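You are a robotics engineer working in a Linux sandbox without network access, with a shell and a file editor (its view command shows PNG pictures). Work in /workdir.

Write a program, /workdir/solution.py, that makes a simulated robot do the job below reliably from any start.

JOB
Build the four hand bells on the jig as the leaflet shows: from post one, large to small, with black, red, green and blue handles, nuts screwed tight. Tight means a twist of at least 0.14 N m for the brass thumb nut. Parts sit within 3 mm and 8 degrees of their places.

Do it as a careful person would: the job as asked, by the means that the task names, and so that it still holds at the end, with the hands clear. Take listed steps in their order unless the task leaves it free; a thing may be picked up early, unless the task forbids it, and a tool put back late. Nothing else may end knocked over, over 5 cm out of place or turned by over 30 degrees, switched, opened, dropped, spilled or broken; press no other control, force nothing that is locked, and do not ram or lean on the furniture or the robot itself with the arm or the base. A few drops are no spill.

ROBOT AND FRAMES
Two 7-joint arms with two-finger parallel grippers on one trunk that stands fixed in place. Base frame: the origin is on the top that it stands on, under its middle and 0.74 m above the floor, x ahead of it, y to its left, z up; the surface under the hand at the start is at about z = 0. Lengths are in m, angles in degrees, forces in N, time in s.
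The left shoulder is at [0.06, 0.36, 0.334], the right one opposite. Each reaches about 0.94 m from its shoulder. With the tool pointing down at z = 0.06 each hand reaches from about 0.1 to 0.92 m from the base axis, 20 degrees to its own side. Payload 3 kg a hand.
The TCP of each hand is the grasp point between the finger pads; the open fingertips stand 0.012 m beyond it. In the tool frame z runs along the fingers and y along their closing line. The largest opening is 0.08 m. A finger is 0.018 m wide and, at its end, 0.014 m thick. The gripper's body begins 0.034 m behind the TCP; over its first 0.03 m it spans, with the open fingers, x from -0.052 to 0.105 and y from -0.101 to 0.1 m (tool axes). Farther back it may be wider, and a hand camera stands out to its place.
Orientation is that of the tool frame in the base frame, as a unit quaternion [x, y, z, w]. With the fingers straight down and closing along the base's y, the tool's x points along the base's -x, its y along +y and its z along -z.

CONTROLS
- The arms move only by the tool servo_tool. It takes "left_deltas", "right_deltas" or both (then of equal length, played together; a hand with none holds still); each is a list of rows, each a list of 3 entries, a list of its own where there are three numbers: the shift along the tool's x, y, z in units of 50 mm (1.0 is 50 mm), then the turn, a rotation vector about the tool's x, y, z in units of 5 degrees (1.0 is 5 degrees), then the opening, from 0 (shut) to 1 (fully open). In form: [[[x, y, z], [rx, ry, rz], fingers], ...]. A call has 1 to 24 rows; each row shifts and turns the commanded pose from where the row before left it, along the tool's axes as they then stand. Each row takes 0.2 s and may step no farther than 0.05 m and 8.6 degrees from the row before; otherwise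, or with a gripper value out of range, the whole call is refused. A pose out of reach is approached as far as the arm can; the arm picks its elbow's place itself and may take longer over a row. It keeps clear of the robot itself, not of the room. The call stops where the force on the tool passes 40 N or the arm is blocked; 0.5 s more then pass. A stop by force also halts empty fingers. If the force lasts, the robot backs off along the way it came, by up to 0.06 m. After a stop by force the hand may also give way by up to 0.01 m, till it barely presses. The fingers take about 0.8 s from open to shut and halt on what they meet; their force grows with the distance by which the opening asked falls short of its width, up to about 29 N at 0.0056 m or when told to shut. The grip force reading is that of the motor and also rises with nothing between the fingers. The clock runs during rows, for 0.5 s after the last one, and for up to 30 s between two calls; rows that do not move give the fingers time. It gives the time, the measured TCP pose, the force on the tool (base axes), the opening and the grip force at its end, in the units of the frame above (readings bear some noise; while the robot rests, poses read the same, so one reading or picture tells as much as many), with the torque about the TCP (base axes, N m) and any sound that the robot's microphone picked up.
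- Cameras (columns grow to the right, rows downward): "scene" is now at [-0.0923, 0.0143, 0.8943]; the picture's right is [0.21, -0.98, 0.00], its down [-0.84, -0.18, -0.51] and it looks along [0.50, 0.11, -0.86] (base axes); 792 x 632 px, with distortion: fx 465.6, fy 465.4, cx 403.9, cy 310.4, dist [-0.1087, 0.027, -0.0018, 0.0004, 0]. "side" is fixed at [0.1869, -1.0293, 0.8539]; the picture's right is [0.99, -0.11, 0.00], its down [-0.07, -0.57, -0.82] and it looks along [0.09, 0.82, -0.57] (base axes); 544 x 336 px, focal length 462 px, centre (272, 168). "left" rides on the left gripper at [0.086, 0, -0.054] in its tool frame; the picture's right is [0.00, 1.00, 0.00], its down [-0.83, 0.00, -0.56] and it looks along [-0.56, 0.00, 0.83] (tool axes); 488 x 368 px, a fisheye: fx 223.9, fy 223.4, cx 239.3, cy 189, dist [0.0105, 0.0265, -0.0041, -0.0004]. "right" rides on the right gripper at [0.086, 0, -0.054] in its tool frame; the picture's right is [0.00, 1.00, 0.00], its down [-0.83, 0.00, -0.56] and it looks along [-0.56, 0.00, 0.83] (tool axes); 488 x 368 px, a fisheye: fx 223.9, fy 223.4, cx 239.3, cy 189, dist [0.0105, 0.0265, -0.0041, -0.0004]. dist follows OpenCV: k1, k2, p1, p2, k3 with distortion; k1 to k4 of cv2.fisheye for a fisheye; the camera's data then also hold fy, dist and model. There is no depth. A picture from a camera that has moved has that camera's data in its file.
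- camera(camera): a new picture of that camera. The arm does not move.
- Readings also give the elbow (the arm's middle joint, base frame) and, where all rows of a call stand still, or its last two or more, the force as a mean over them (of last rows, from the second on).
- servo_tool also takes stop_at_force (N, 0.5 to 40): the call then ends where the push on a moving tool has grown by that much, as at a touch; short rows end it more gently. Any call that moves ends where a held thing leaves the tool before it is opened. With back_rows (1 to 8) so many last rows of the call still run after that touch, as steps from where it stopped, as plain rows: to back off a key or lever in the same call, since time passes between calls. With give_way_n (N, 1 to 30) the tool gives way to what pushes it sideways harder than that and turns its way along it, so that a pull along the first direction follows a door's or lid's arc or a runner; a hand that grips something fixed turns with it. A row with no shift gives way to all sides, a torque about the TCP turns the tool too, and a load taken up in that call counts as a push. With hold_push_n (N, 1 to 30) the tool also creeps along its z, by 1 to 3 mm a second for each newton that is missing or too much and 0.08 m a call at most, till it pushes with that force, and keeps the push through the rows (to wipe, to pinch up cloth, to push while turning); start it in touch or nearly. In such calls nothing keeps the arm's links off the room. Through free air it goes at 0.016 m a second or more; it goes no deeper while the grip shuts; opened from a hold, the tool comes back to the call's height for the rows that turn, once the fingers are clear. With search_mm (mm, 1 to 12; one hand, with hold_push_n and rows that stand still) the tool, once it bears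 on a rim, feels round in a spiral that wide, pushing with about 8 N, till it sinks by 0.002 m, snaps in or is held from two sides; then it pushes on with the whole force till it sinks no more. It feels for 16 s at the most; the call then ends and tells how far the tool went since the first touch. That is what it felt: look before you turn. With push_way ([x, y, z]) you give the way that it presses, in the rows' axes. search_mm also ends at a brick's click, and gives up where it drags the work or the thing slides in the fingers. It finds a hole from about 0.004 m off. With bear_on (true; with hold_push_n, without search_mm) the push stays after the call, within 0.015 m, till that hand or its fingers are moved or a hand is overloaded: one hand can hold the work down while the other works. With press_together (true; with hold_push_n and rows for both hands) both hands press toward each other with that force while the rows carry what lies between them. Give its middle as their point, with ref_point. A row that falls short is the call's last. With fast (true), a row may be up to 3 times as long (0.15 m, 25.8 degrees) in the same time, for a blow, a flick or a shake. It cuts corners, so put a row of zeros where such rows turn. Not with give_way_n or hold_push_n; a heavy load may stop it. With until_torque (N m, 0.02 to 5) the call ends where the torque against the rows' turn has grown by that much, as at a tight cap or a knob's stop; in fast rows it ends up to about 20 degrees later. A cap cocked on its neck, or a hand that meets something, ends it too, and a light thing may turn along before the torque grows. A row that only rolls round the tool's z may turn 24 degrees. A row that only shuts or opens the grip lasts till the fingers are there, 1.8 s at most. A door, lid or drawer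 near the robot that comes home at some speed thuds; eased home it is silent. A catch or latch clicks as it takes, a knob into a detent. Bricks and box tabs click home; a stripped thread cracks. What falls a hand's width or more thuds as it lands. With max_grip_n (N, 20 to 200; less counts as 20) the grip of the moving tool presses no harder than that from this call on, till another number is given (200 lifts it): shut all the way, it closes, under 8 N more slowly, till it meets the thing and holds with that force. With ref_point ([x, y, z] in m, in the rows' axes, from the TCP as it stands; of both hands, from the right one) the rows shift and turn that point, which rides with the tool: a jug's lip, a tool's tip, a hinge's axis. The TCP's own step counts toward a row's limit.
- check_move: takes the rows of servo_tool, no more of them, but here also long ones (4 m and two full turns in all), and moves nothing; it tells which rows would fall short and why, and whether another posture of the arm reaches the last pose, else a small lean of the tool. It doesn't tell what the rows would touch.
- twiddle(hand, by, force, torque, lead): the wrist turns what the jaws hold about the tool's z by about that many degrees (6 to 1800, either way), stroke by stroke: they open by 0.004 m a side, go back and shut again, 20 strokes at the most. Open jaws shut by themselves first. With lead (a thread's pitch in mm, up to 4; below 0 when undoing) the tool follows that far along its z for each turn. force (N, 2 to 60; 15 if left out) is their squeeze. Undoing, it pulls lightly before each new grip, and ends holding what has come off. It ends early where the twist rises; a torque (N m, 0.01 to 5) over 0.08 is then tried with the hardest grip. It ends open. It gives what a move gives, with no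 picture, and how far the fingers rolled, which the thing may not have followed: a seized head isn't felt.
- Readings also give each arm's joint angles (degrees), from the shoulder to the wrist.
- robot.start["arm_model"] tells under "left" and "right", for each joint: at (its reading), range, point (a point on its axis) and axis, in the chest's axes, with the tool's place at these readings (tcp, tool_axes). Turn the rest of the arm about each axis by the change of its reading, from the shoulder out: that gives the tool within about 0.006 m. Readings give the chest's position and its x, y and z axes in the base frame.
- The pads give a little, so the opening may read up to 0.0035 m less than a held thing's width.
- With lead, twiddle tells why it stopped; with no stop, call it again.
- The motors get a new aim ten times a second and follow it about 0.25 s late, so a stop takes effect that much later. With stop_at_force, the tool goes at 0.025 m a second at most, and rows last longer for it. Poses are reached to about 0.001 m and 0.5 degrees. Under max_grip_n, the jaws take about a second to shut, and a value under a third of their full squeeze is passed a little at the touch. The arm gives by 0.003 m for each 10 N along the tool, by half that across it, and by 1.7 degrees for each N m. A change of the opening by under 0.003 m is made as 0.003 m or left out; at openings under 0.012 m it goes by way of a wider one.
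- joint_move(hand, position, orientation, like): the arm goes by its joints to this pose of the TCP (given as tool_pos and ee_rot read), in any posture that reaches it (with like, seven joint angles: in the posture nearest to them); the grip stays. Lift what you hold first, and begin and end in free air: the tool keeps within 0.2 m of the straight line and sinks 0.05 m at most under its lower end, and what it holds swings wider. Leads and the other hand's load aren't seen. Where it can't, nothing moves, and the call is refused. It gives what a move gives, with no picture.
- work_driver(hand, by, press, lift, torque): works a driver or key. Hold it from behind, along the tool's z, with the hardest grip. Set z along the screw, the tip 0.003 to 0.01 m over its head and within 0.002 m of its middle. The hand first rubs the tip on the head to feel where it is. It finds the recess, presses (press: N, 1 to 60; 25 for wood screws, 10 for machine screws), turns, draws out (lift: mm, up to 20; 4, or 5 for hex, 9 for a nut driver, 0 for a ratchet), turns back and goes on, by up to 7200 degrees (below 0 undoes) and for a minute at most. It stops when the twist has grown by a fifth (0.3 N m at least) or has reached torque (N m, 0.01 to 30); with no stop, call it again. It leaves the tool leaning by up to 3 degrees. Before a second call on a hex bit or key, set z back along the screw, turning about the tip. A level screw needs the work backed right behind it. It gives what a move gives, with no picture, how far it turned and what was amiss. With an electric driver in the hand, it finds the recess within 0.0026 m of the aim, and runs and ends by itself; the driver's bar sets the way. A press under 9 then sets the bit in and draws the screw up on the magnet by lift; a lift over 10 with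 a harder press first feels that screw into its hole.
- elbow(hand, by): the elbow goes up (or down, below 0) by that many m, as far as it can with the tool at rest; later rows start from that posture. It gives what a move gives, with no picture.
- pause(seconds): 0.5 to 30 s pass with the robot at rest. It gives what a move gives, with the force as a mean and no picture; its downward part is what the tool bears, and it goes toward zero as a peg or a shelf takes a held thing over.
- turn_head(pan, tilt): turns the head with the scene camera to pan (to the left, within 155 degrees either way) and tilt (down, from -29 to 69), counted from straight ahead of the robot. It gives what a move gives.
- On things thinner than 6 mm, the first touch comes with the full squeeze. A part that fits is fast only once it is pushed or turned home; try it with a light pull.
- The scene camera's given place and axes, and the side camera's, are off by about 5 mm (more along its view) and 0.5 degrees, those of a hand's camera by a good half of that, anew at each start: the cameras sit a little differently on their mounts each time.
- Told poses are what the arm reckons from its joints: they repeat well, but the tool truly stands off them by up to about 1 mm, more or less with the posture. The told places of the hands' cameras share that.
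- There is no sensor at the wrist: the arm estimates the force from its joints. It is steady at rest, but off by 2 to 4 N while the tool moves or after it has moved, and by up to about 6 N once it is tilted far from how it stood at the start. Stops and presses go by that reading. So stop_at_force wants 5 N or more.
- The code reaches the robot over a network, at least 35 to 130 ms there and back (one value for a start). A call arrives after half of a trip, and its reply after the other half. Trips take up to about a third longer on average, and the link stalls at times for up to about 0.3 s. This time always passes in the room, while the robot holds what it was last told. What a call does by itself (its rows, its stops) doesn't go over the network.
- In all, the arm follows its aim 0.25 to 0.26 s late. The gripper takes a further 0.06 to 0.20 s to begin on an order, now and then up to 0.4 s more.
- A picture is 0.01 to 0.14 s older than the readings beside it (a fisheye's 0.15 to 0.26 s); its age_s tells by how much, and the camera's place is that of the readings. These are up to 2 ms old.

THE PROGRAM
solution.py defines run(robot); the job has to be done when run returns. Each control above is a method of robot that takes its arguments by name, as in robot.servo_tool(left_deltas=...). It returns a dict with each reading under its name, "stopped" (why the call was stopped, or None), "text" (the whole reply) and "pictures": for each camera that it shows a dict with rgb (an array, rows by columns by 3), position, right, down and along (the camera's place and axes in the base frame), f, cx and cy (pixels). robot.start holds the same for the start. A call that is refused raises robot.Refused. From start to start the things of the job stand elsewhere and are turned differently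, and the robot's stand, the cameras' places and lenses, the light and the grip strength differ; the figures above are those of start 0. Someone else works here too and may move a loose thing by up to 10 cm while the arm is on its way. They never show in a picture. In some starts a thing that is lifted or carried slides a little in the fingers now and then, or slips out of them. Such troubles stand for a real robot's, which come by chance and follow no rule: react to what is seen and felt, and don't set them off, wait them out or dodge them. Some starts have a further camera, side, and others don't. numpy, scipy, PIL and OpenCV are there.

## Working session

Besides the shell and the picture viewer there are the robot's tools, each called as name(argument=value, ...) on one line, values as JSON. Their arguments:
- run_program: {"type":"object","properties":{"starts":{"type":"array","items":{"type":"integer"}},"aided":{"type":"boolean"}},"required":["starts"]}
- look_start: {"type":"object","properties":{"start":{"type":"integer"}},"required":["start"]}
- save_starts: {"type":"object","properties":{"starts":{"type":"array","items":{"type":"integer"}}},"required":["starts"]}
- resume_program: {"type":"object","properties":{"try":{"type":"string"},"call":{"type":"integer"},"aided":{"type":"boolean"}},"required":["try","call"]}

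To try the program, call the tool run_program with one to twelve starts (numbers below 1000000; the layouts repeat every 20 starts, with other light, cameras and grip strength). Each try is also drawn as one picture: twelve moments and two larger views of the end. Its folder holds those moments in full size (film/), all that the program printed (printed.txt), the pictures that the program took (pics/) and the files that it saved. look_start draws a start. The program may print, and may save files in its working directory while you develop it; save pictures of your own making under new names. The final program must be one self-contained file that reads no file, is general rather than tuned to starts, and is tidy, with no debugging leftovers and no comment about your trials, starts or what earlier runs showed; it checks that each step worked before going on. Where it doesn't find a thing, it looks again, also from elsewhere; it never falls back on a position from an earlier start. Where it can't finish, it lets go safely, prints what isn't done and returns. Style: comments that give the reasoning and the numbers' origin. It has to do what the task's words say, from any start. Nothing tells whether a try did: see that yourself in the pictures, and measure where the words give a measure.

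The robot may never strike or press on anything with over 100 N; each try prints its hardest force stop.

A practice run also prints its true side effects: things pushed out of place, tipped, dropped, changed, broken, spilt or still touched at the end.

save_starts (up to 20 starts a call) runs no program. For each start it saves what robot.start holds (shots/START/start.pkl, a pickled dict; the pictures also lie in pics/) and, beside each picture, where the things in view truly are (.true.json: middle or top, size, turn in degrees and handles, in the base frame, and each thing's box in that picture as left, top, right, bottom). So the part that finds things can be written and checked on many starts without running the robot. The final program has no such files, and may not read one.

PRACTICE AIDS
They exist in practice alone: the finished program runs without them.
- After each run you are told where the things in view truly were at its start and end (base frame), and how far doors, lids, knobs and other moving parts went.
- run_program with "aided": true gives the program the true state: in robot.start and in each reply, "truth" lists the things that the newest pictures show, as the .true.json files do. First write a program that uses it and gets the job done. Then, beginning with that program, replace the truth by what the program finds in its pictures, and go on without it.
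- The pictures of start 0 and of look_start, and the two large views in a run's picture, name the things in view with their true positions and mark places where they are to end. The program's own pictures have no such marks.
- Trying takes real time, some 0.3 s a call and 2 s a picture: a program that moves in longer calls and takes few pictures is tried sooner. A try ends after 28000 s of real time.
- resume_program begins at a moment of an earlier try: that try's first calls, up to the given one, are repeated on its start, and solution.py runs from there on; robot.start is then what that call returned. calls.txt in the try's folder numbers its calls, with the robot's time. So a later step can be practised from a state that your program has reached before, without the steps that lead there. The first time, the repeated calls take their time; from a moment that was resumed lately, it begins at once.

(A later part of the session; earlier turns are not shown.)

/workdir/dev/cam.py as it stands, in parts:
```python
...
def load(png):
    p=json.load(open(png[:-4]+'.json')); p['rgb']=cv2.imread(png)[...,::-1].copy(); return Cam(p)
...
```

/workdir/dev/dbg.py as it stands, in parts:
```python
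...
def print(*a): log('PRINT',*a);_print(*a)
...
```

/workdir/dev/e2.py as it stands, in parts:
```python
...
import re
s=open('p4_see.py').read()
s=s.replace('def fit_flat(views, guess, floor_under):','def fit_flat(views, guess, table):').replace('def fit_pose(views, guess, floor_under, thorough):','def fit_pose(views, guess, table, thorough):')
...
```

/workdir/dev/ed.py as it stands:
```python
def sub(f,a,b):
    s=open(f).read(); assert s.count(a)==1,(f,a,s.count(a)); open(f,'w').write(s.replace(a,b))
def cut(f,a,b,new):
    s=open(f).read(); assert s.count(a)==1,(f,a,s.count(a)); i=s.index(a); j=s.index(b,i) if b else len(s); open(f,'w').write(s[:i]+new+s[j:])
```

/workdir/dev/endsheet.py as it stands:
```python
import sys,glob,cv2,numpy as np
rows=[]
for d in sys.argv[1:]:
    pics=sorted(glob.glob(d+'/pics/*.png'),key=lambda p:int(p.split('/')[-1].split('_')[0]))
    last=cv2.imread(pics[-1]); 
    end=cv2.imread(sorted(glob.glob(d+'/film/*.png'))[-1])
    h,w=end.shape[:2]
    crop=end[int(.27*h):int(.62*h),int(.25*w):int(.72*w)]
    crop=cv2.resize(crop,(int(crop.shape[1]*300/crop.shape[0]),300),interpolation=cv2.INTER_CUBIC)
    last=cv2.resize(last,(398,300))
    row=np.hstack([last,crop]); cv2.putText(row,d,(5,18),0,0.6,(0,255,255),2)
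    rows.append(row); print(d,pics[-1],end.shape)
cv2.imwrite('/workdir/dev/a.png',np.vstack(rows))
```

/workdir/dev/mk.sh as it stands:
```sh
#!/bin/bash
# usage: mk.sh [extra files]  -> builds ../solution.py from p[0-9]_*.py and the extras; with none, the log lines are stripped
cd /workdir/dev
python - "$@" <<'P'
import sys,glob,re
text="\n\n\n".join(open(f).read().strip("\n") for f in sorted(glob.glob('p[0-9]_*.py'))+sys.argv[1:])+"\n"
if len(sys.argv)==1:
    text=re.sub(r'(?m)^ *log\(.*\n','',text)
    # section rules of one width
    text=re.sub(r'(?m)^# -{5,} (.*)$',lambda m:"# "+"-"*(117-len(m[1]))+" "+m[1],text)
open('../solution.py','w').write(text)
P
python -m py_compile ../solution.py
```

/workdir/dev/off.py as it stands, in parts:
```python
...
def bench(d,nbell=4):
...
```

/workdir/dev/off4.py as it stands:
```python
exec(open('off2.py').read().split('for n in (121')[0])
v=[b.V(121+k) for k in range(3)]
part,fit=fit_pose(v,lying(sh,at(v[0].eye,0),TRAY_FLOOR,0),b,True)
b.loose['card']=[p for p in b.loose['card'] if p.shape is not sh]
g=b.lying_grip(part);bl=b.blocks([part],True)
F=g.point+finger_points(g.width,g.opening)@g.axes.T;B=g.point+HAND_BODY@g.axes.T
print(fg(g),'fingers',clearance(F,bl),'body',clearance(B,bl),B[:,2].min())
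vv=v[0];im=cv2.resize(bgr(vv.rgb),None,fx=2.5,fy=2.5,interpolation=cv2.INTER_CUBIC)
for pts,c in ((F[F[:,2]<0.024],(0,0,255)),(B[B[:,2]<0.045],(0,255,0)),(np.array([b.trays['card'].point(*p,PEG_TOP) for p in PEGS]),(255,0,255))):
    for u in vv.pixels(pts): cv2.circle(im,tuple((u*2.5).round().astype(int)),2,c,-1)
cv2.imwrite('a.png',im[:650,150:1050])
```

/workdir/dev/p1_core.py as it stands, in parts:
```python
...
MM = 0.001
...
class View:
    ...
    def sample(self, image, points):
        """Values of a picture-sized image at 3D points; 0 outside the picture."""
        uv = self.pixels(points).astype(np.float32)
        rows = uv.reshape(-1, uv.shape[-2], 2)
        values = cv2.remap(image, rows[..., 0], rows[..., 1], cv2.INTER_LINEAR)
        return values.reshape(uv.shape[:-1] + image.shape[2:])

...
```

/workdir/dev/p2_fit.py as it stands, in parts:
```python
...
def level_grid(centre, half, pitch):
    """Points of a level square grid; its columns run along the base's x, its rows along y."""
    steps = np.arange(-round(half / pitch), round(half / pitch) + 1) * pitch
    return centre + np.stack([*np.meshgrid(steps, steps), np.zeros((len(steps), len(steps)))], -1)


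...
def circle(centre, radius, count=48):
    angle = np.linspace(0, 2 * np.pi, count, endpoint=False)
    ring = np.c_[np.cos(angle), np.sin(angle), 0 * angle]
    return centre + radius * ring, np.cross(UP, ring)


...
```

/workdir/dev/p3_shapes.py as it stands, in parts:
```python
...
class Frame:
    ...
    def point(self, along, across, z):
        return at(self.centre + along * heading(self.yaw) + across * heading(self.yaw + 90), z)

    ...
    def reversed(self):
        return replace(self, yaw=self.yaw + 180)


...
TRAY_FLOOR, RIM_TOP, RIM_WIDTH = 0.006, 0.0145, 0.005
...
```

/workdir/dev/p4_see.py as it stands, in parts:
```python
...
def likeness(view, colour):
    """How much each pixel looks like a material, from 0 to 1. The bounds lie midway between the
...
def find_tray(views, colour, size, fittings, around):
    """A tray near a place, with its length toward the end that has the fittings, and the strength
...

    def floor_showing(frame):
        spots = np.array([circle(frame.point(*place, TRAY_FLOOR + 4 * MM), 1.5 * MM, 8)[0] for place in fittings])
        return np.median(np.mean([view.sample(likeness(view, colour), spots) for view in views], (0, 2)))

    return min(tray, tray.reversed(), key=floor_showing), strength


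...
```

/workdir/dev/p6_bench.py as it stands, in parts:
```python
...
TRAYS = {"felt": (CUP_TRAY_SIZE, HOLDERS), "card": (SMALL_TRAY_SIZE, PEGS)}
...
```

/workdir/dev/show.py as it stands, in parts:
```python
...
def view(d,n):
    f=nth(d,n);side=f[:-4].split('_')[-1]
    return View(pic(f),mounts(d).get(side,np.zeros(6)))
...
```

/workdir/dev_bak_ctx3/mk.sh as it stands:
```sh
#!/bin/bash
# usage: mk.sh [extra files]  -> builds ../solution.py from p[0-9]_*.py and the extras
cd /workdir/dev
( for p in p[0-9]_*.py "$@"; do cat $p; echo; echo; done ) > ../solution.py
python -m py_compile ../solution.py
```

```bash
cd /workdir/dev; python - <<'P'
from ed import *
sub('p4_see.py','''    def floor_showing(frame):
        spots = np.array([circle(frame.point(*place, TRAY_FLOOR + 4 * MM), 1.5 * MM, 8)[0] for place in fittings])
        return np.median(np.mean([view.sample(likeness(view, colour), spots) for view in views], (0, 2)))

    return min(tray, tray.reversed(), key=floor_showing), strength
''','''    def least_contrast(frame):
        """At the right end, no fitting's place is bare floor. Nuts can stand in a like row, so brass does not count."""
        patches = np.array([circle(frame.point(*place, TRAY_FLOOR + 4 * MM), 0, 1)[0] for place in fittings])
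        patches = patches + level_grid(np.zeros(3), 5 * MM, 1 * MM).reshape(-1, 3)
        return np.mean([view.sample(view.tint, patches).std(1).sum(1)
                        * (1 - view.sample(likeness(view, "brass"), patches).mean(1)) for view in views], 0).min()

    return max(tray, tray.reversed(), key=least_contrast), strength
''')
sub('p4_see.py','''        patches = np.array([circle(frame.point(*place, TRAY_FLOOR + 4 * MM), 0, 1)[0] for place in fittings])
        patches = patches + level_grid(np.zeros(3), 5 * MM, 1 * MM).reshape(-1, 3)
''','''        patches = np.array([level_grid(frame.point(*place, TRAY_FLOOR + 4 * MM), 5 * MM, 1 * MM).reshape(-1, 3)
                            for place in fittings])
''')
P
cat > trayfull.py <<'P'
from off import *
from multiprocessing import Pool
import pickle
R=dict(pickle.load(open('trayend.pkl','rb')))
def one(d):
    b=bench(d);out=[]
    for colour,(size,fit) in TRAYS.items():
        ns=[r[0] for r in R[d][colour]];ns=ns[::max(1,len(ns)//(5 if colour=='card' else 2))]
        res=[find_tray([b.V(n),b.V(n+1)],colour,size,fit,b.trays[colour].centre) for n in ns]
        out.append((colour,[round(t.yaw%360) for t,s in res],round(min(s for t,s in res),2)))
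    return d,out
if __name__=='__main__':
    cv2.setNumThreads(1)
    with Pool(2) as pool:
        for d,o in pool.map(one,list(R),1): print(d,o)
P
timeout 570 python trayfull.py; python off4.py; python off2.py
```

```text
037_start29 [('felt', [359, 359], np.float64(0.62)), ('card', [0, 0, 0, 0, 0, 0], np.float64(0.48))]
037_start30 [('felt', [0, 0], np.float64(0.66)), ('card', [0, 0, 0, 0, 0, 0], np.float64(0.4))]
037_start31 [('felt', [11, 10, 11], np.float64(0.63)), ('card', [0, 0, 0, 0, 0, 0], np.float64(0.55))]
037_start32 [('felt', [0, 0], np.float64(0.64)), ('card', [0, 0, 0, 0, 0, 0], np.float64(0.55))]
038_start35 [('felt', [349, 349, 349], np.float64(0.63)), ('card', [0, 0, 0, 0, 0, 0], np.float64(0.45))]
038_start37 [('felt', [0, 0], np.float64(0.66)), ('card', [0, 0, 0, 0, 0, 0], np.float64(0.53))]
038_start38 [('felt', [0, 0, 0], np.float64(0.63)), ('card', [0, 0, 0, 0, 0, 0], np.float64(0.43))]
038_start39 [('felt', [3, 4], np.float64(0.59)), ('card', [0, 0, 360, 360, 360, 360], np.float64(0.5))]
042_start40 [('felt', [0, 0], np.float64(0.61)), ('card', [360, 360, 360, 360, 360, 360], np.float64(0.61))]
042_start47 [('felt', [0, 0], np.float64(0.65)), ('card', [0, 0, 0, 0, 0, 0], np.float64(0.41))]
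042_start50 [('felt', [0, 0], np.float64(0.66)), ('card', [0, 0, 0, 0, 0, 0], np.float64(0.41))]
042_start56 [('felt', [0, 0], np.float64(0.65)), ('card', [360, 0, 360, 360, 0, 0], np.float64(0.41))]
046_start53 [('felt', [359, 359], np.float64(0.67)), ('card', [360, 360, 360, 360, 360, 360], np.float64(0.47))]
046_start60 [('felt', [0, 0], np.float64(0.62)), ('card', [0, 0, 0, 0, 0], np.float64(0.58))]
046_start76 [('felt', [0, 0], np.float64(0.63)), ('card', [0, 0, 0, 0, 0], np.float64(0.43))]
047_start101 [('felt', [358, 358, 358], np.float64(0.67)), ('card', [90, 90, 90, 90, 90, 90], np.float64(0.51))]
047_start106 [('felt', [0, 360], np.float64(0.63)), ('card', [360, 0, 0, 0, 0, 0], np.float64(0.52))]
047_start111 [('felt', [11, 11, 11], np.float64(0.63)), ('card', [360, 360, 360, 359, 359], np.float64(0.61))]
047_start117 [('felt', [360, 360], np.float64(0.64)), ('card', [360, 0, 360, 360, 360, 360, 360], np.float64(0.5))]
047_start125 [('felt', [2, 3], np.float64(0.66)), ('card', [360, 360, 360, 360, 360, 360], np.float64(0.52))]
048_start109 [('felt', [359, 359, 359], np.float64(0.61)), ('card', [0, 0, 0, 0, 0, 0, 0], np.float64(0.54))]
048_start110 [('felt', [360, 0, 360], np.float64(0.64)), ('card', [0, 0, 0, 0, 0, 0], np.float64(0.61))]
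048_start115 [('felt', [349, 349], np.float64(0.65)), ('card', [0, 0, 0, 0, 0, 0], np.float64(0.39))]
048_start118 [('felt', [0, 0, 0], np.float64(0.62)), ('card', [0, 0, 0, 0, 0, 0], np.float64(0.46))]
048_start119 [('felt', [3, 4], np.float64(0.64)), ('card', [0, 0, 0, 0, 0, 0], np.float64(0.38))]
[('blue handle', array([ 366., -104.,   16.])), ('nut', array([259., -96.,  19.])), ('nut', array([260., -44.,  19.])), ('nut', array([ 259., -200.,   19.])), ('nut', array([ 201., -224.,   10.]))]
<right [ 365.8 -103.8   19.5] y142 p0 o44 m65 rFalse> fingers 0.006035503107198718 body 0.02549999999999999 0.05349999999999999
[('blue handle', array([ 366., -104.,   16.])), ('nut', array([259., -96.,  19.])), ('nut', array([260., -44.,  19.])), ('nut', array([ 259., -200.,   19.])), ('nut', array([ 201., -224.,   10.]))]
121 seen [ 365.8 -103.8   15.7] 52 0.67
   grip <right [ 365.8 -103.8   19.5] y142 p0 o44 m65 rFalse>
   laid [340.  -77.5  16.2] 50 2.3 s
   still righting after a roll [True, True, True, True, True, True]
   grip <right [350.5 -65.   22. ] y230 p-22 o12 m280 rTrue>
126 seen [ 366.2 -103.7   15.7] 52 0.68
   grip <right [ 366.2 -103.7   19.5] y142 p0 o44 m65 rFalse>
   laid [340.  -77.5  16.2] 50 1.0 s
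   still righting after a roll [True, True, True, True, True, True]
   grip <right [350.5 -65.   22. ] y230 p-22 o12 m280 rTrue>
141 seen [ 366.3 -102.6   15.7] 54 0.67
   grip <right [ 366.3 -102.6   19.5] y144 p0 o44 m65 rFalse>
   laid [340.  -77.5  16.2] 50 1.6 s
   still righting after a roll [True, True, True, True, True, True]
   grip <right [350.5 -65.   22. ] y230 p-22 o12 m280 rTrue>
181 seen [342.7 -79.9  15.7] 50 0.68
   grip <right [353.2 -67.4  22. ] y230 p-22 o12 m280 rTrue>
```

```bash
cd /workdir/dev; ./mk.sh; awk 'length>120' ../solution.py; grep -c "  log(" ../solution.py; python lint.py | grep -v genexpr; diff old/v11/solution.py ../solution.py; md5sum ../solution.py; mkdir -p old/v12; cp p*.py ../solution.py old/v12/; df -h /workdir | tail -1
```

```text
0
unused local slopes light
unused local slopes smooth
unused local rectangle centre
unused local rectangle yaw
unused local rectangle length
unused local rectangle width
undefined top self
unused local hoops ring
unused local refit_frame views
unused local refit_frame outline
unused local digit_contrast light
unused local light along
unused local find_tray colour
unused local find_tray size
unused local find_tray around
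unused local find_tray rough
unused local least_contrast frame
unused local least_contrast patches
unused local __init__ grid
unused local fit_lying floor
unused local fit_pose side
unused local fit_cups views
unused local fit_cups table
unused local fit_cups spot
unused local socket_covered top
unused local find_rods views
unused local find_rods tray
unused local rim_blocks top
unused local rim_blocks length
unused local rim_blocks width
unused local box_points spacing
unused local finger_points width
unused local finger_points opening
unused local lambda grip
unused local blocks spare
unused local blocks allowance
unused local overview distance
unused local overview radial
unused local read_jig distance
unused local stock placed
unused local forget part
unused local strays known
unused local sightings low
unused local sightings high
unused local placing z
unused local lying_grip must_right
unused local holder_pose pitch
unused local turning_grip point
unused local turning_grip width
unused globals {'cup_shape', 'run', 'HANDLE_PROFILE'}
unused methods []
unknown self attrs set()
766,768c766,771
<     def floor_showing(frame):
<         spots = np.array([circle(frame.point(*place, TRAY_FLOOR + 4 * MM), 1.5 * MM, 8)[0] for place in fittings])
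<         return np.median(np.mean([view.sample(likeness(view, colour), spots) for view in views], (0, 2)))
---
>     def least_contrast(frame):
>         """At the right end, no fitting's place is bare floor. Nuts can stand in a like row, so brass does not count."""
>         patches = np.array([level_grid(frame.point(*place, TRAY_FLOOR + 4 * MM), 5 * MM, 1 * MM).reshape(-1, 3)
>                             for place in fittings])
>         return np.mean([view.sample(view.tint, patches).std(1).sum(1)
>                         * (1 - view.sample(likeness(view, "brass"), patches).mean(1)) for view in views], 0).min()
770c773
<     return min(tray, tray.reversed(), key=floor_showing), strength
---
>     return max(tray, tray.reversed(), key=least_contrast), strength
1291a1295
>         self.laid = []  # the parts that were put down on their side, as they lay
1857c1861
<         itself = np.array(part_blocks(part))
---
>         itself, blocks = np.array(part_blocks(part)), self.blocks([part, *spare], feeling=True)
1861c1865,1868
<             return clearance(grip.point + hand @ grip.axes.T, itself) > 1.5 * MM
---
>             fingers = grip.point + finger_points(grip.width, grip.opening) @ grip.axes.T
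>             # Where the fingers' room is less than their error, the part is better laid in the open first.
>             return (clearance(grip.point + hand @ grip.axes.T, itself) > 1.5 * MM
>                     and (not grip.rights or clearance(fingers, blocks) > 2 * MM))
1863c1870
<         return best_of(options, self.blocks([part, *spare], feeling=True), passes)
---
>         return best_of(options, blocks, passes)
1885c1892,1895
<             return 2000 * (room - 0.1 * apart(spot, home) - 0.3 * max(0, abs(apart(spot, shoulder) - 0.55) - 0.15))
---
>             awkward = max(0, abs(apart(spot, shoulder) - 0.55) - 0.15)
>             # If the part has to be laid down again, the last place was no good.
>             tried = sum(old.shape is shape and apart(spot, old.middle) < 0.03 for old in self.laid)
>             return 2000 * (room - 0.1 * apart(spot, home) - 0.3 * awkward) - 60 * tried
1924a1935,1936
>         if pose.pitch not in upright:
>             self.laid.append(held.carried(pose.point, pose.axes))
2097c2109
<                 if self.failures_at(part) >= 5:
---
>                 if self.failures_at(part) >= 8:
2103c2115
<                     self.failed_parts += [part] * 3  # a likeness that fails twice is passed over from then on
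---
>                     self.failed_parts += [part] * 4  # a likeness that fails twice is passed over from then on
2132c2144
<         for _ in range(24):
---
>         for _ in range(30):
f3d49e3cc40c9579be453b150b87d598  ../solution.py
/dev/vda        252G  2.9G   79G   4% /
```

run_program(starts=[120,122,123,124,127])

```text
start 120: the program ran to its end; ended at 2600 s after 1161 calls; force stops 0; side effects: none; picture: runs/049_start120/film.png
truly, at the start (base frame, m): hand bell jig middle [0.295, 0.19, 0.035], turned -90.0 degrees; clapper rod middle [0.43, 0.57, 0.078], turned -90.0 degrees; bell cup middle [0.35, 0.447, 0.031], turned 90.0 degrees; copper ferrule middle [0.301, -0.051, 0.011], turned -50.0 degrees; black bell handle middle [0.232, -0.25, 0.026], turned 118.0 degrees; clapper rod middle [0.43, 0.52, 0.078], turned -90.0 degrees; bell cup middle [0.28, 0.526, 0.029], turned 17.0 degrees; copper ferrule middle [0.355, -0.078, 0.011], turned -146.0 degrees; red bell handle middle [0.41, -0.063, 0.032], turned -92.0 degrees; clapper rod middle [0.43, 0.47, 0.078], turned -90.0 degrees; bell cup middle [0.35, 0.543, 0.027], turned 90.0 degrees; copper ferrule middle [0.305, -0.131, 0.011], turned -7.0 degrees; green bell handle middle [0.369, -0.211, 0.032], turned 7.0 degrees; clapper rod middle [0.43, 0.42, 0.078], turned -90.0 degrees; bell cup middle [0.235, 0.421, 0.025], turned 58.0 degrees; copper ferrule middle [0.204, -0.189, 0.005], turned -171.0 degrees
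truly, at the end (base frame, m): hand bell jig middle [0.295, 0.19, 0.035], turned -90.0 degrees; clapper rod middle [0.295, 0.073, 0.102], turned -94.0 degrees; bell cup middle [0.295, 0.307, 0.05], turned 110.0 degrees; copper ferrule middle [0.295, 0.151, 0.08], turned -50.0 degrees; black bell handle middle [0.295, 0.307, 0.111], turned 147.0 degrees; clapper rod middle [0.295, 0.151, 0.102], turned 175.0 degrees; bell cup middle [0.295, 0.23, 0.052], turned -96.0 degrees; copper ferrule middle [0.295, 0.306, 0.08], turned -97.0 degrees; red bell handle middle [0.296, 0.229, 0.111], turned -83.0 degrees; clapper rod middle [0.295, 0.229, 0.102], turned -5.0 degrees; bell cup middle [0.295, 0.151, 0.054], turned -142.0 degrees; copper ferrule middle [0.295, 0.228, 0.08], turned 114.0 degrees; green bell handle middle [0.294, 0.151, 0.111], turned -132.0 degrees; clapper rod middle [0.295, 0.307, 0.102], turned -4.0 degrees; bell cup middle [0.295, 0.073, 0.056], turned 7.0 degrees; copper ferrule middle [0.294, 0.073, 0.08], turned -153.0 degrees
Setback: the fingers closed to 0.0 mm on the largest cup
Setback: the right arm was stopped: stopped (right hand): the held thing left the tool; the commanded pose is now the measured one
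Setback: the right arm was stopped: stopped in row 7 (right hand): the held thing left the tool; the commanded pose is now the measured one
All four bells are built and their nuts are tight.

start 122: the program ran to its end; ended at 2414 s after 1093 calls; force stops 0; side effects: none; picture: runs/049_start122/film.png
truly, at the start (base frame, m): hand bell jig middle [0.295, 0.19, 0.035], turned -90.0 degrees; clapper rod middle [0.43, 0.57, 0.078], turned -90.0 degrees; bell cup middle [0.35, 0.447, 0.031], turned 90.0 degrees; copper ferrule middle [0.349, -0.082, 0.011], turned -128.0 degrees; black bell handle middle [0.366, -0.165, 0.032], turned 11.0 degrees; clapper rod middle [0.43, 0.52, 0.078], turned -90.0 degrees; bell cup middle [0.285, 0.552, 0.029], turned -4.0 degrees; copper ferrule middle [0.357, -0.02, 0.011], turned -171.0 degrees; red bell handle middle [0.395, -0.044, 0.032], turned 90.0 degrees; clapper rod middle [0.43, 0.47, 0.078], turned -90.0 degrees; bell cup middle [0.371, 0.532, 0.027], turned 131.0 degrees; copper ferrule middle [0.42, -0.199, 0.011], turned -134.0 degrees; green bell handle middle [0.205, -0.15, 0.026], turned 93.0 degrees; clapper rod middle [0.43, 0.42, 0.078], turned -90.0 degrees; bell cup middle [0.232, 0.44, 0.025], turned -57.0 degrees; copper ferrule middle [0.367, -0.222, 0.011], turned -165.0 degrees
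truly, at the end (base frame, m): hand bell jig middle [0.295, 0.19, 0.035], turned -90.0 degrees; clapper rod middle [0.295, 0.073, 0.102], turned -95.0 degrees; bell cup middle [0.295, 0.307, 0.05], turned 53.0 degrees; copper ferrule middle [0.296, 0.307, 0.08], turned -23.0 degrees; black bell handle middle [0.295, 0.308, 0.111], turned 120.0 degrees; clapper rod middle [0.295, 0.151, 0.102], turned -4.0 degrees; bell cup middle [0.295, 0.228, 0.052], turned -94.0 degrees; red bell handle middle [0.296, 0.228, 0.111], turned 0.0 degrees; clapper rod middle [0.295, 0.229, 0.102], turned -5.0 degrees; bell cup middle [0.295, 0.152, 0.054], turned 69.0 degrees; copper ferrule middle [0.295, 0.074, 0.08], turned -68.0 degrees; green bell handle middle [0.295, 0.152, 0.111], turned 160.0 degrees; clapper rod middle [0.295, 0.307, 0.102], turned -5.0 degrees; bell cup middle [0.295, 0.073, 0.056], turned -95.0 degrees; blue bell handle middle [0.295, 0.074, 0.111], turned 155.0 degrees; brass thumb nut middle [0.295, 0.073, 0.149], turned -117.0 degrees
Setback: the small cup is not where it was seen
Setback: the left arm was stopped: stopped in row 4 (left hand): the held thing left the tool; the commanded pose is now the measured one
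Setback: the left arm was stopped: stopped in row 4 (left hand): the held thing left the tool; the commanded pose is now the measured one
Setback: the left arm was stopped: stopped in row 3 (left hand): the held thing left the tool; the commanded pose is now the measured one
Setback: the left arm was stopped: stopped in row 3 (left hand): the held thing left the tool; the commanded pose is now the measured one
Setback: the right arm was stopped: stopped in row 4 (right hand): the held thing left the tool; the commanded pose is now the measured one
All four bells are built and their nuts are tight.

start 123: the program ran to its end; ended at 2278 s after 970 calls; force stops 0; side effects: none; picture: runs/049_start123/film.png
truly, at the start (base frame, m): hand bell jig middle [0.273, 0.18, 0.035], turned -91.0 degrees; clapper rod middle [0.43, 0.57, 0.078], turned -90.0 degrees; bell cup middle [0.35, 0.447, 0.031], turned 90.0 degrees; copper ferrule middle [0.328, -0.02, 0.011], turned -103.0 degrees; black bell handle middle [0.42, -0.151, 0.032], turned -176.0 degrees; clapper rod middle [0.43, 0.52, 0.078], turned -90.0 degrees; bell cup middle [0.269, 0.552, 0.029], turned 140.0 degrees; copper ferrule middle [0.344, -0.055, 0.011], turned -126.0 degrees; red bell handle middle [0.252, -0.18, 0.032], turned -140.0 degrees; clapper rod middle [0.43, 0.47, 0.078], turned -90.0 degrees; bell cup middle [0.35, 0.543, 0.027], turned 90.0 degrees; copper ferrule middle [0.358, -0.115, 0.011], turned -74.0 degrees; green bell handle middle [0.381, -0.223, 0.032], turned -17.0 degrees; clapper rod middle [0.43, 0.42, 0.078], turned -90.0 degrees; bell cup middle [0.238, 0.467, 0.025], turned 85.0 degrees; copper ferrule middle [0.248, -0.144, 0.011], turned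 -177.0 degrees
truly, at the end (base frame, m): hand bell jig middle [0.273, 0.18, 0.035], turned -91.0 degrees; clapper rod middle [0.272, 0.063, 0.102], turned -95.0 degrees; bell cup middle [0.275, 0.296, 0.05], turned 150.0 degrees; copper ferrule middle [0.272, 0.064, 0.08], turned -108.0 degrees; black bell handle middle [0.275, 0.296, 0.111], turned -108.0 degrees; clapper rod middle [0.272, 0.141, 0.102], turned -95.0 degrees; bell cup middle [0.274, 0.219, 0.052], turned 38.0 degrees; copper ferrule middle [0.274, 0.218, 0.08], turned 88.0 degrees; red bell handle middle [0.273, 0.219, 0.111], turned 43.0 degrees; clapper rod middle [0.273, 0.219, 0.102], turned -6.0 degrees; bell cup middle [0.273, 0.141, 0.054], turned 2.0 degrees; copper ferrule middle [0.275, 0.296, 0.08], turned 120.0 degrees; green bell handle middle [0.273, 0.142, 0.111], turned 61.0 degrees; clapper rod middle [0.275, 0.297, 0.102], turned -4.0 degrees; bell cup middle [0.271, 0.063, 0.056], turned 45.0 degrees; copper ferrule middle [0.272, 0.141, 0.08], turned -65.0 degrees
Setback: the large cup is not where it was seen
Setback: the left arm was stopped: stopped in row 5 (left hand): the held thing left the tool; the commanded pose is now the measured one
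All four bells are built and their nuts are tight.

start 124: the program ran to its end; ended at 2273 s after 984 calls; force stops 0; side effects: none; picture: runs/049_start124/film.png
truly, at the start (base frame, m): hand bell jig middle [0.295, 0.19, 0.035], turned -90.0 degrees; clapper rod middle [0.43, 0.57, 0.078], turned -90.0 degrees; bell cup middle [0.35, 0.447, 0.031], turned 90.0 degrees; copper ferrule middle [0.366, 0.018, 0.005], turned -54.0 degrees; black bell handle middle [0.376, -0.191, 0.032], turned -101.0 degrees; clapper rod middle [0.43, 0.52, 0.078], turned -90.0 degrees; bell cup middle [0.247, 0.544, 0.029], turned 8.0 degrees; copper ferrule middle [0.328, -0.064, 0.011], turned 30.0 degrees; red bell handle middle [0.395, -0.044, 0.032], turned 90.0 degrees; clapper rod middle [0.43, 0.47, 0.078], turned -90.0 degrees; bell cup middle [0.35, 0.543, 0.027], turned 90.0 degrees; copper ferrule middle [0.305, -0.213, 0.011], turned -37.0 degrees; green bell handle middle [0.205, -0.122, 0.026], turned 0.0 degrees; clapper rod middle [0.43, 0.42, 0.078], turned -90.0 degrees; bell cup middle [0.252, 0.459, 0.025], turned -53.0 degrees; copper ferrule middle [0.205, -0.002, 0.005], turned -116.0 degrees
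truly, at the end (base frame, m): hand bell jig middle [0.295, 0.19, 0.035], turned -90.0 degrees; clapper rod middle [0.295, 0.073, 0.102], turned -95.0 degrees; bell cup middle [0.294, 0.308, 0.05], turned 38.0 degrees; copper ferrule middle [0.296, 0.229, 0.08], turned -118.0 degrees; black bell handle middle [0.294, 0.308, 0.111], turned 31.0 degrees; clapper rod middle [0.295, 0.151, 0.102], turned 175.0 degrees; bell cup middle [0.294, 0.229, 0.052], turned -34.0 degrees; copper ferrule middle [0.295, 0.151, 0.08], turned 28.0 degrees; red bell handle middle [0.295, 0.23, 0.111], turned 110.0 degrees; clapper rod middle [0.295, 0.229, 0.102], turned -4.0 degrees; bell cup middle [0.296, 0.151, 0.054], turned 111.0 degrees; copper ferrule middle [0.296, 0.308, 0.08], turned 95.0 degrees; green bell handle middle [0.294, 0.152, 0.111], turned 131.0 degrees; clapper rod middle [0.295, 0.307, 0.102], turned -5.0 degrees; bell cup middle [0.295, 0.073, 0.056], turned 146.0 degrees; copper ferrule middle [0.295, 0.074, 0.08], turned -161.0 degrees
Setback: the smallest cup is not where it was seen
All four bells are built and their nuts are tight.

start 127: the program ran to its end; ended at 2446 s after 1049 calls; force stops 0; side effects: none; picture: runs/049_start127/film.png
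truly, at the start (base frame, m): hand bell jig middle [0.295, 0.19, 0.035], turned -90.0 degrees; clapper rod middle [0.43, 0.57, 0.078], turned -90.0 degrees; bell cup middle [0.35, 0.447, 0.031], turned 90.0 degrees; copper ferrule middle [0.247, -0.029, 0.011], turned 2.0 degrees; black bell handle middle [0.278, -0.211, 0.032], turned 172.0 degrees; clapper rod middle [0.43, 0.52, 0.078], turned -90.0 degrees; bell cup middle [0.26, 0.543, 0.029], turned 90.0 degrees; copper ferrule middle [0.325, -0.096, 0.011], turned 90.0 degrees; red bell handle middle [0.263, -0.167, 0.032], turned -162.0 degrees; clapper rod middle [0.43, 0.47, 0.078], turned -90.0 degrees; bell cup middle [0.37, 0.52, 0.027], turned -167.0 degrees; copper ferrule middle [0.365, -0.165, 0.011], turned -80.0 degrees; green bell handle middle [0.46, -0.262, 0.01], turned -149.0 degrees; clapper rod middle [0.43, 0.42, 0.078], turned -90.0 degrees; bell cup middle [0.282, 0.451, 0.025], turned -97.0 degrees; copper ferrule middle [0.204, -0.074, 0.005], turned 83.0 degrees
truly, at the end (base frame, m): hand bell jig middle [0.295, 0.19, 0.035], turned -90.0 degrees; clapper rod middle [0.295, 0.073, 0.102], turned -95.0 degrees; bell cup middle [0.295, 0.308, 0.05], turned 134.0 degrees; copper ferrule middle [0.295, 0.073, 0.08], turned -100.0 degrees; black bell handle middle [0.295, 0.308, 0.111], turned 175.0 degrees; clapper rod middle [0.295, 0.151, 0.102], turned 175.0 degrees; bell cup middle [0.295, 0.229, 0.052], turned 25.0 degrees; copper ferrule middle [0.295, 0.23, 0.08], turned -113.0 degrees; red bell handle middle [0.295, 0.229, 0.111], turned 21.0 degrees; clapper rod middle [0.295, 0.229, 0.102], turned -5.0 degrees; bell cup middle [0.296, 0.151, 0.054], turned -179.0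 degrees; copper ferrule middle [0.295, 0.307, 0.08], turned -175.0 degrees; green bell handle middle [0.296, 0.151, 0.111], turned 158.0 degrees; clapper rod middle [0.295, 0.307, 0.102], turned -4.0 degrees; bell cup middle [0.295, 0.073, 0.056], turned 80.0 degrees; copper ferrule middle [0.296, 0.152, 0.08], turned 101.0 degrees
All four bells are built and their nuts are tight.
```

```bash
cd /workdir/runs; md5sum ../solution.py; ls -d 049* 05* 2>/dev/null; python /workdir/dev/endsheet.py 049_*; for d in 049_*; do echo $d $(grep -c twiddle $d/calls.txt); done
```

```text
f3d49e3cc40c9579be453b150b87d598  ../solution.py
049_start120
049_start122
049_start123
049_start124
049_start127
049_start120 049_start120/pics/1220_right.png (400, 640, 3)
049_start122 049_start122/pics/1149_right.png (400, 640, 3)
049_start123 049_start123/pics/1023_right.png (400, 640, 3)
049_start124 049_start124/pics/1038_right.png (400, 640, 3)
049_start127 049_start127/pics/1105_right.png (400, 640, 3)
049_start120 12
049_start122 12
049_start123 12
049_start124 12
049_start127 12
```

View /workdir/dev/a.png

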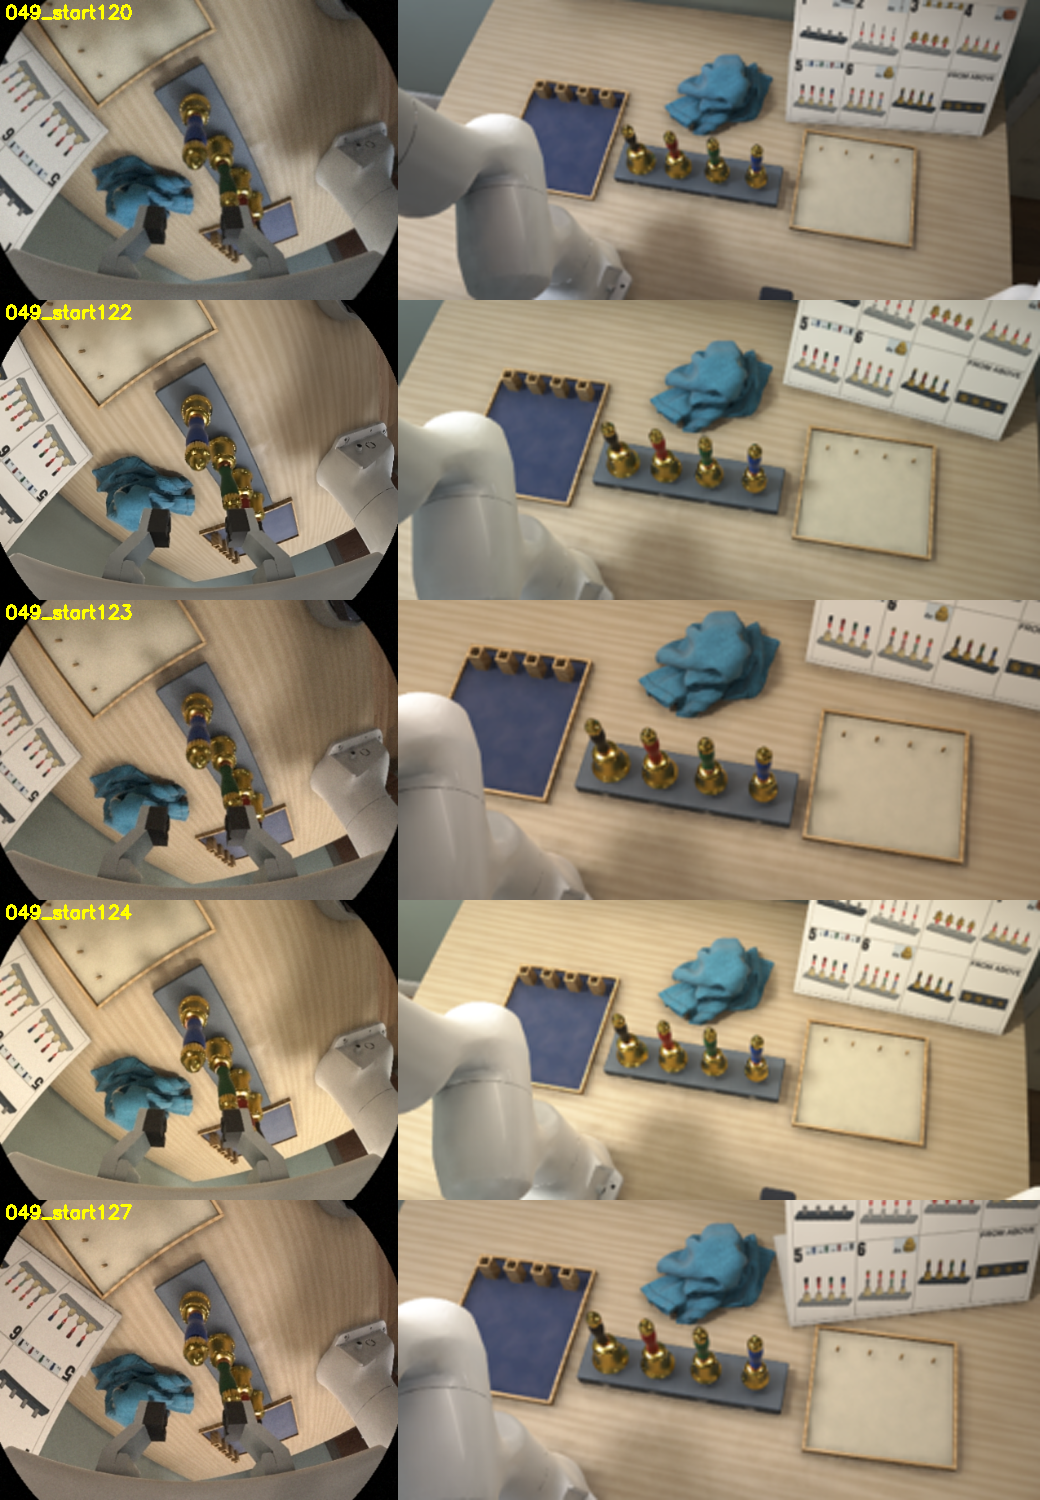

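```bash
md5sum /workdir/solution.py
```

```text
f3d49e3cc40c9579be453b150b87d598  /workdir/solution.py
```

run_program(starts=[128,132,133,134,136])

```text
start 128: the program ran to its end; ended at 2482 s after 1085 calls; force stops 0; side effects: none; picture: runs/050_start128/film.png
truly, at the start (base frame, m): hand bell jig middle [0.233, 0.096, 0.035], turned 105.0 degrees; clapper rod middle [0.43, 0.47, 0.078], turned -90.0 degrees; bell cup middle [0.35, 0.347, 0.031], turned 90.0 degrees; copper ferrule middle [0.359, -0.081, 0.005], turned 36.0 degrees; black bell handle middle [0.41, -0.276, 0.032], turned -23.0 degrees; clapper rod middle [0.43, 0.42, 0.078], turned -90.0 degrees; bell cup middle [0.26, 0.443, 0.029], turned 90.0 degrees; copper ferrule middle [0.338, -0.197, 0.011], turned 23.0 degrees; red bell handle middle [0.25, -0.288, 0.032], turned -12.0 degrees; clapper rod middle [0.43, 0.37, 0.078], turned -90.0 degrees; bell cup middle [0.35, 0.443, 0.027], turned 90.0 degrees; copper ferrule middle [0.204, -0.278, 0.005], turned 113.0 degrees; green bell handle middle [0.359, -0.351, 0.026], turned 133.0 degrees; clapper rod middle [0.43, 0.32, 0.078], turned -90.0 degrees; bell cup middle [0.252, 0.364, 0.025], turned -46.0 degrees; copper ferrule middle [0.358, -0.258, 0.011], turned -14.0 degrees
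truly, at the end (base frame, m): hand bell jig middle [0.233, 0.096, 0.035], turned 105.0 degrees; clapper rod middle [0.203, 0.209, 0.102], turned -170.0 degrees; bell cup middle [0.264, -0.017, 0.05], turned -83.0 degrees; copper ferrule middle [0.262, -0.017, 0.08], turned -101.0 degrees; black bell handle middle [0.262, -0.017, 0.111], turned -142.0 degrees; clapper rod middle [0.223, 0.134, 0.102], turned -79.0 degrees; bell cup middle [0.243, 0.058, 0.052], turned 65.0 degrees; copper ferrule middle [0.222, 0.134, 0.08], turned -86.0 degrees; red bell handle middle [0.244, 0.058, 0.111], turned -118.0 degrees; clapper rod middle [0.243, 0.058, 0.102], turned -80.0 degrees; bell cup middle [0.222, 0.134, 0.054], turned 15.0 degrees; copper ferrule middle [0.203, 0.21, 0.08], turned 11.0 degrees; green bell handle middle [0.223, 0.134, 0.111], turned -93.0 degrees; clapper rod middle [0.263, -0.017, 0.102], turned -170.0 degrees; bell cup middle [0.203, 0.21, 0.056], turned -35.0 degrees; copper ferrule middle [0.244, 0.059, 0.08], turned 63.0 degrees
All four bells are built and their nuts are tight.

start 132: the program ran to its end; ended at 2438 s after 1078 calls; force stops 0; side effects: none; picture: runs/050_start132/film.png
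truly, at the start (base frame, m): hand bell jig middle [0.295, 0.19, 0.035], turned -90.0 degrees; clapper rod middle [0.43, 0.57, 0.078], turned -90.0 degrees; bell cup middle [0.35, 0.447, 0.031], turned 90.0 degrees; copper ferrule middle [0.349, -0.048, 0.011], turned -106.0 degrees; black bell handle middle [0.205, -0.08, 0.026], turned 123.0 degrees; clapper rod middle [0.43, 0.52, 0.078], turned -90.0 degrees; bell cup middle [0.26, 0.543, 0.029], turned 90.0 degrees; copper ferrule middle [0.301, -0.087, 0.011], turned -105.0 degrees; red bell handle middle [0.444, -0.068, 0.026], turned -85.0 degrees; clapper rod middle [0.43, 0.47, 0.078], turned -90.0 degrees; bell cup middle [0.35, 0.543, 0.027], turned 90.0 degrees; copper ferrule middle [0.42, -0.15, 0.011], turned -1.0 degrees; green bell handle middle [0.348, -0.171, 0.032], turned 167.0 degrees; clapper rod middle [0.43, 0.42, 0.078], turned -90.0 degrees; bell cup middle [0.236, 0.418, 0.025], turned 61.0 degrees; copper ferrule middle [0.447, -0.194, 0.005], turned -24.0 degrees
truly, at the end (base frame, m): hand bell jig middle [0.295, 0.19, 0.035], turned -90.0 degrees; clapper rod middle [0.295, 0.073, 0.102], turned -95.0 degrees; bell cup middle [0.294, 0.307, 0.05], turned 103.0 degrees; black bell handle middle [0.295, 0.306, 0.111], turned -19.0 degrees; clapper rod middle [0.295, 0.151, 0.102], turned 176.0 degrees; bell cup middle [0.295, 0.229, 0.052], turned -5.0 degrees; red bell handle middle [0.294, 0.229, 0.111], turned -21.0 degrees; clapper rod middle [0.295, 0.229, 0.102], turned -4.0 degrees; bell cup middle [0.295, 0.15, 0.054], turned 167.0 degrees; green bell handle middle [0.295, 0.152, 0.111], turned -10.0 degrees; clapper rod middle [0.295, 0.307, 0.102], turned -5.0 degrees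; bell cup middle [0.295, 0.073, 0.056], turned -16.0 degrees; blue bell handle middle [0.296, 0.073, 0.111], turned -127.0 degrees; brass thumb nut middle [0.295, 0.151, 0.149], turned -88.0 degrees; brass thumb nut middle [0.295, 0.307, 0.149], turned 74.0 degrees; brass thumb nut middle [0.295, 0.073, 0.149], turned -111.0 degrees
Setback: the fingers closed to 0.0 mm on the largest cup
Setback: the right arm was stopped: stopped in row 6 (right hand): the held thing left the tool; the commanded pose is now the measured one
All four bells are built and their nuts are tight.

start 133: the program ran to its end; ended at 2560 s after 1114 calls; force stops 0; side effects: none; picture: runs/050_start133/film.png
truly, at the start (base frame, m): hand bell jig middle [0.213, 0.096, 0.035], turned -123.0 degrees; clapper rod middle [0.428, 0.468, 0.078], turned -91.0 degrees; bell cup middle [0.347, 0.346, 0.031], turned 89.0 degrees; copper ferrule middle [0.325, -0.144, 0.011], turned 90.0 degrees; black bell handle middle [0.332, -0.351, 0.026], turned 121.0 degrees; clapper rod middle [0.428, 0.418, 0.078], turned -91.0 degrees; bell cup middle [0.271, 0.472, 0.029], turned -33.0 degrees; copper ferrule middle [0.325, -0.196, 0.011], turned 90.0 degrees; red bell handle middle [0.424, -0.095, 0.026], turned -38.0 degrees; clapper rod middle [0.427, 0.368, 0.078], turned -91.0 degrees; bell cup middle [0.348, 0.442, 0.027], turned 89.0 degrees; copper ferrule middle [0.335, -0.282, 0.011], turned -72.0 degrees; green bell handle middle [0.42, -0.325, 0.032], turned -5.0 degrees; clapper rod middle [0.426, 0.318, 0.078], turned -91.0 degrees; bell cup middle [0.257, 0.348, 0.025], turned 89.0 degrees; copper ferrule middle [0.269, -0.248, 0.011], turned 64.0 degrees
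truly, at the end (base frame, m): hand bell jig middle [0.213, 0.096, 0.035], turned -123.0 degrees; clapper rod middle [0.15, -0.002, 0.102], turned -128.0 degrees; bell cup middle [0.276, 0.194, 0.05], turned 85.0 degrees; copper ferrule middle [0.234, 0.129, 0.08], turned 139.0 degrees; black bell handle middle [0.277, 0.194, 0.111], turned 124.0 degrees; clapper rod middle [0.192, 0.063, 0.102], turned 53.0 degrees; bell cup middle [0.233, 0.128, 0.052], turned -167.0 degrees; copper ferrule middle [0.277, 0.195, 0.08], turned -167.0 degrees; red bell handle middle [0.234, 0.13, 0.111], turned -51.0 degrees; clapper rod middle [0.234, 0.129, 0.102], turned -37.0 degrees; bell cup middle [0.192, 0.063, 0.054], turned -43.0 degrees; copper ferrule middle [0.15, -0.003, 0.08], turned -156.0 degrees; green bell handle middle [0.192, 0.063, 0.111], turned -177.0 degrees; clapper rod middle [0.276, 0.195, 0.102], turned -37.0 degrees; bell cup middle [0.15, -0.003, 0.057], turned 131.0 degrees; copper ferrule middle [0.192, 0.062, 0.08], turned -72.0 degrees
All four bells are built and their nuts are tight.

start 134: the program ran to its end; ended at 2312 s after 1111 calls; force stops 0; side effects: none; picture: runs/050_start134/film.png
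truly, at the start (base frame, m): hand bell jig middle [0.217, 0.185, 0.035], turned 87.0 degrees; clapper rod middle [0.43, 0.57, 0.078], turned -90.0 degrees; bell cup middle [0.35, 0.447, 0.031], turned 90.0 degrees; copper ferrule middle [0.343, -0.062, 0.011], turned -92.0 degrees; black bell handle middle [0.419, -0.057, 0.032], turned 100.0 degrees; clapper rod middle [0.43, 0.52, 0.078], turned -90.0 degrees; bell cup middle [0.24, 0.547, 0.029], turned -15.0 degrees; copper ferrule middle [0.348, -0.097, 0.011], turned -15.0 degrees; red bell handle middle [0.206, -0.03, 0.026], turned 96.0 degrees; clapper rod middle [0.43, 0.47, 0.078], turned -90.0 degrees; bell cup middle [0.36, 0.566, 0.027], turned 57.0 degrees; copper ferrule middle [0.304, -0.129, 0.011], turned 172.0 degrees; green bell handle middle [0.395, -0.2, 0.032], turned 90.0 degrees; clapper rod middle [0.43, 0.42, 0.078], turned -90.0 degrees; bell cup middle [0.253, 0.453, 0.025], turned -42.0 degrees; copper ferrule middle [0.32, -0.171, 0.011], turned 15.0 degrees
truly, at the end (base frame, m): hand bell jig middle [0.217, 0.185, 0.035], turned 87.0 degrees; clapper rod middle [0.223, 0.302, 0.102], turned 176.0 degrees; bell cup middle [0.21, 0.069, 0.05], turned 56.0 degrees; copper ferrule middle [0.215, 0.146, 0.08], turned -131.0 degrees; black bell handle middle [0.212, 0.068, 0.111], turned -36.0 degrees; clapper rod middle [0.219, 0.224, 0.102], turned -8.0 degrees; bell cup middle [0.215, 0.146, 0.052], turned -122.0 degrees; copper ferrule middle [0.212, 0.069, 0.08], turned 171.0 degrees; red bell handle middle [0.215, 0.146, 0.111], turned 3.0 degrees; clapper rod middle [0.215, 0.146, 0.102], turned -7.0 degrees; bell cup middle [0.219, 0.225, 0.054], turned -121.0 degrees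; copper ferrule middle [0.223, 0.301, 0.08], turned -177.0 degrees; green bell handle middle [0.219, 0.225, 0.111], turned -145.0 degrees; clapper rod middle [0.211, 0.068, 0.102], turned -8.0 degrees; bell cup middle [0.223, 0.302, 0.057], turned -45.0 degrees; copper ferrule middle [0.22, 0.224, 0.08], turned -76.0 degrees
Setback: the right arm finds no way to [0.203 0.307 0.176]
Setback: the right arm finds no way to [0.209 0.317 0.176]
Setback: the right arm finds no way to [0.219 0.323 0.176]
Setback: the right arm finds no way to [0.203 0.307 0.176]
Setback: the right arm finds no way to [0.209 0.317 0.176]
Setback: the right arm finds no way to [0.219 0.322 0.176]
Setback: the right arm finds no way to [0.203 0.307 0.177]
Setback: the right arm finds no way to [0.209 0.317 0.177]
Setback: the right arm finds no way to [0.219 0.323 0.177]
Setback: the right arm finds no way to [0.203 0.307 0.176]
Setback: the right arm finds no way to [0.209 0.317 0.176]
Setback: the right arm finds no way to [0.219 0.323 0.176]
Setback: the right arm finds no way to [0.203 0.307 0.176]
Setback: the right arm finds no way to [0.209 0.317 0.176]
Setback: the right arm finds no way to [0.219 0.323 0.176]
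Setback: the right arm finds no way to [0.203 0.307 0.176]
Setback: the right arm finds no way to [0.209 0.317 0.176]
Setback: the right arm finds no way to [0.219 0.323 0.176]
Setback: the right arm finds no way to [0.203 0.307 0.176]
Setback: the right arm finds no way to [0.209 0.317 0.176]
Setback: the right arm finds no way to [0.219 0.323 0.176]
Not done: bell 4 lacks: nut

start 136: the program ran to its end; ended at 2721 s after 1251 calls; force stops 0; side effects: none; picture: runs/050_start136/film.png
truly, at the start (base frame, m): hand bell jig middle [0.214, 0.103, 0.035], turned 130.0 degrees; clapper rod middle [0.43, 0.47, 0.078], turned -90.0 degrees; bell cup middle [0.35, 0.32, 0.031], turned -109.0 degrees; copper ferrule middle [0.301, -0.14, 0.011], turned 127.0 degrees; black bell handle middle [0.421, -0.181, 0.032], turned -24.0 degrees; clapper rod middle [0.43, 0.42, 0.078], turned -90.0 degrees; bell cup middle [0.238, 0.463, 0.029], turned -95.0 degrees; copper ferrule middle [0.333, -0.185, 0.011], turned -70.0 degrees; red bell handle middle [0.402, -0.093, 0.026], turned 120.0 degrees; clapper rod middle [0.43, 0.37, 0.078], turned -90.0 degrees; bell cup middle [0.375, 0.41, 0.027], turned 19.0 degrees; copper ferrule middle [0.287, -0.27, 0.011], turned 151.0 degrees; green bell handle middle [0.284, -0.35, 0.026], turned -131.0 degrees; clapper rod middle [0.43, 0.32, 0.078], turned -90.0 degrees; bell cup middle [0.241, 0.327, 0.025], turned 135.0 degrees; copper ferrule middle [0.342, -0.288, 0.011], turned 123.0 degrees
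truly, at the end (base frame, m): hand bell jig middle [0.214, 0.103, 0.035], turned 130.0 degrees; clapper rod middle [0.171, 0.277, 0.024], turned 3.0 degrees; bell cup middle [0.288, 0.013, 0.05], turned 107.0 degrees; copper ferrule middle [0.239, 0.073, 0.08], turned 102.0 degrees; black bell handle middle [0.289, 0.012, 0.111], turned 5.0 degrees; clapper rod middle [0.189, 0.133, 0.102], turned -55.0 degrees; bell cup middle [0.238, 0.073, 0.053], turned -53.0 degrees; copper ferrule middle [0.288, 0.013, 0.08], turned -139.0 degrees; red bell handle middle [0.239, 0.072, 0.111], turned 90.0 degrees; clapper rod middle [0.239, 0.073, 0.102], turned -55.0 degrees; bell cup middle [0.19, 0.133, 0.054], turned -63.0 degrees; copper ferrule middle [0.189, 0.134, 0.08], turned 104.0 degrees; green bell handle middle [0.188, 0.133, 0.111], turned -175.0 degrees; clapper rod middle [0.288, 0.013, 0.102], turned 36.0 degrees; bell cup middle [0.158, 0.236, 0.039], turned 151.0 degrees; copper ferrule middle [0.164, 0.257, 0.029], turned -28.0 degrees
Setback: the largest cup is not where it was seen
Setback: the left arm was stopped: stopped in row 4 (left hand): the held thing left the tool; the commanded pose is now the measured one
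Setback: the right arm was stopped: stopped in row 3 (right hand): the held thing left the tool; the commanded pose is now the measured one
Setback: the left arm was stopped: stopped in row 7 (left hand): the held thing left the tool; the commanded pose is now the measured one
Setback: the nut does not go in place
Setback: the nut on post 4 did not get tight: the jaws are shut, and hold nothing
Setback: the nut does not show on post 4
Setback: the nut does not show on post 4
Setback: the nut does not show on post 4
Not done: the nut of bell 4 is not tight
```

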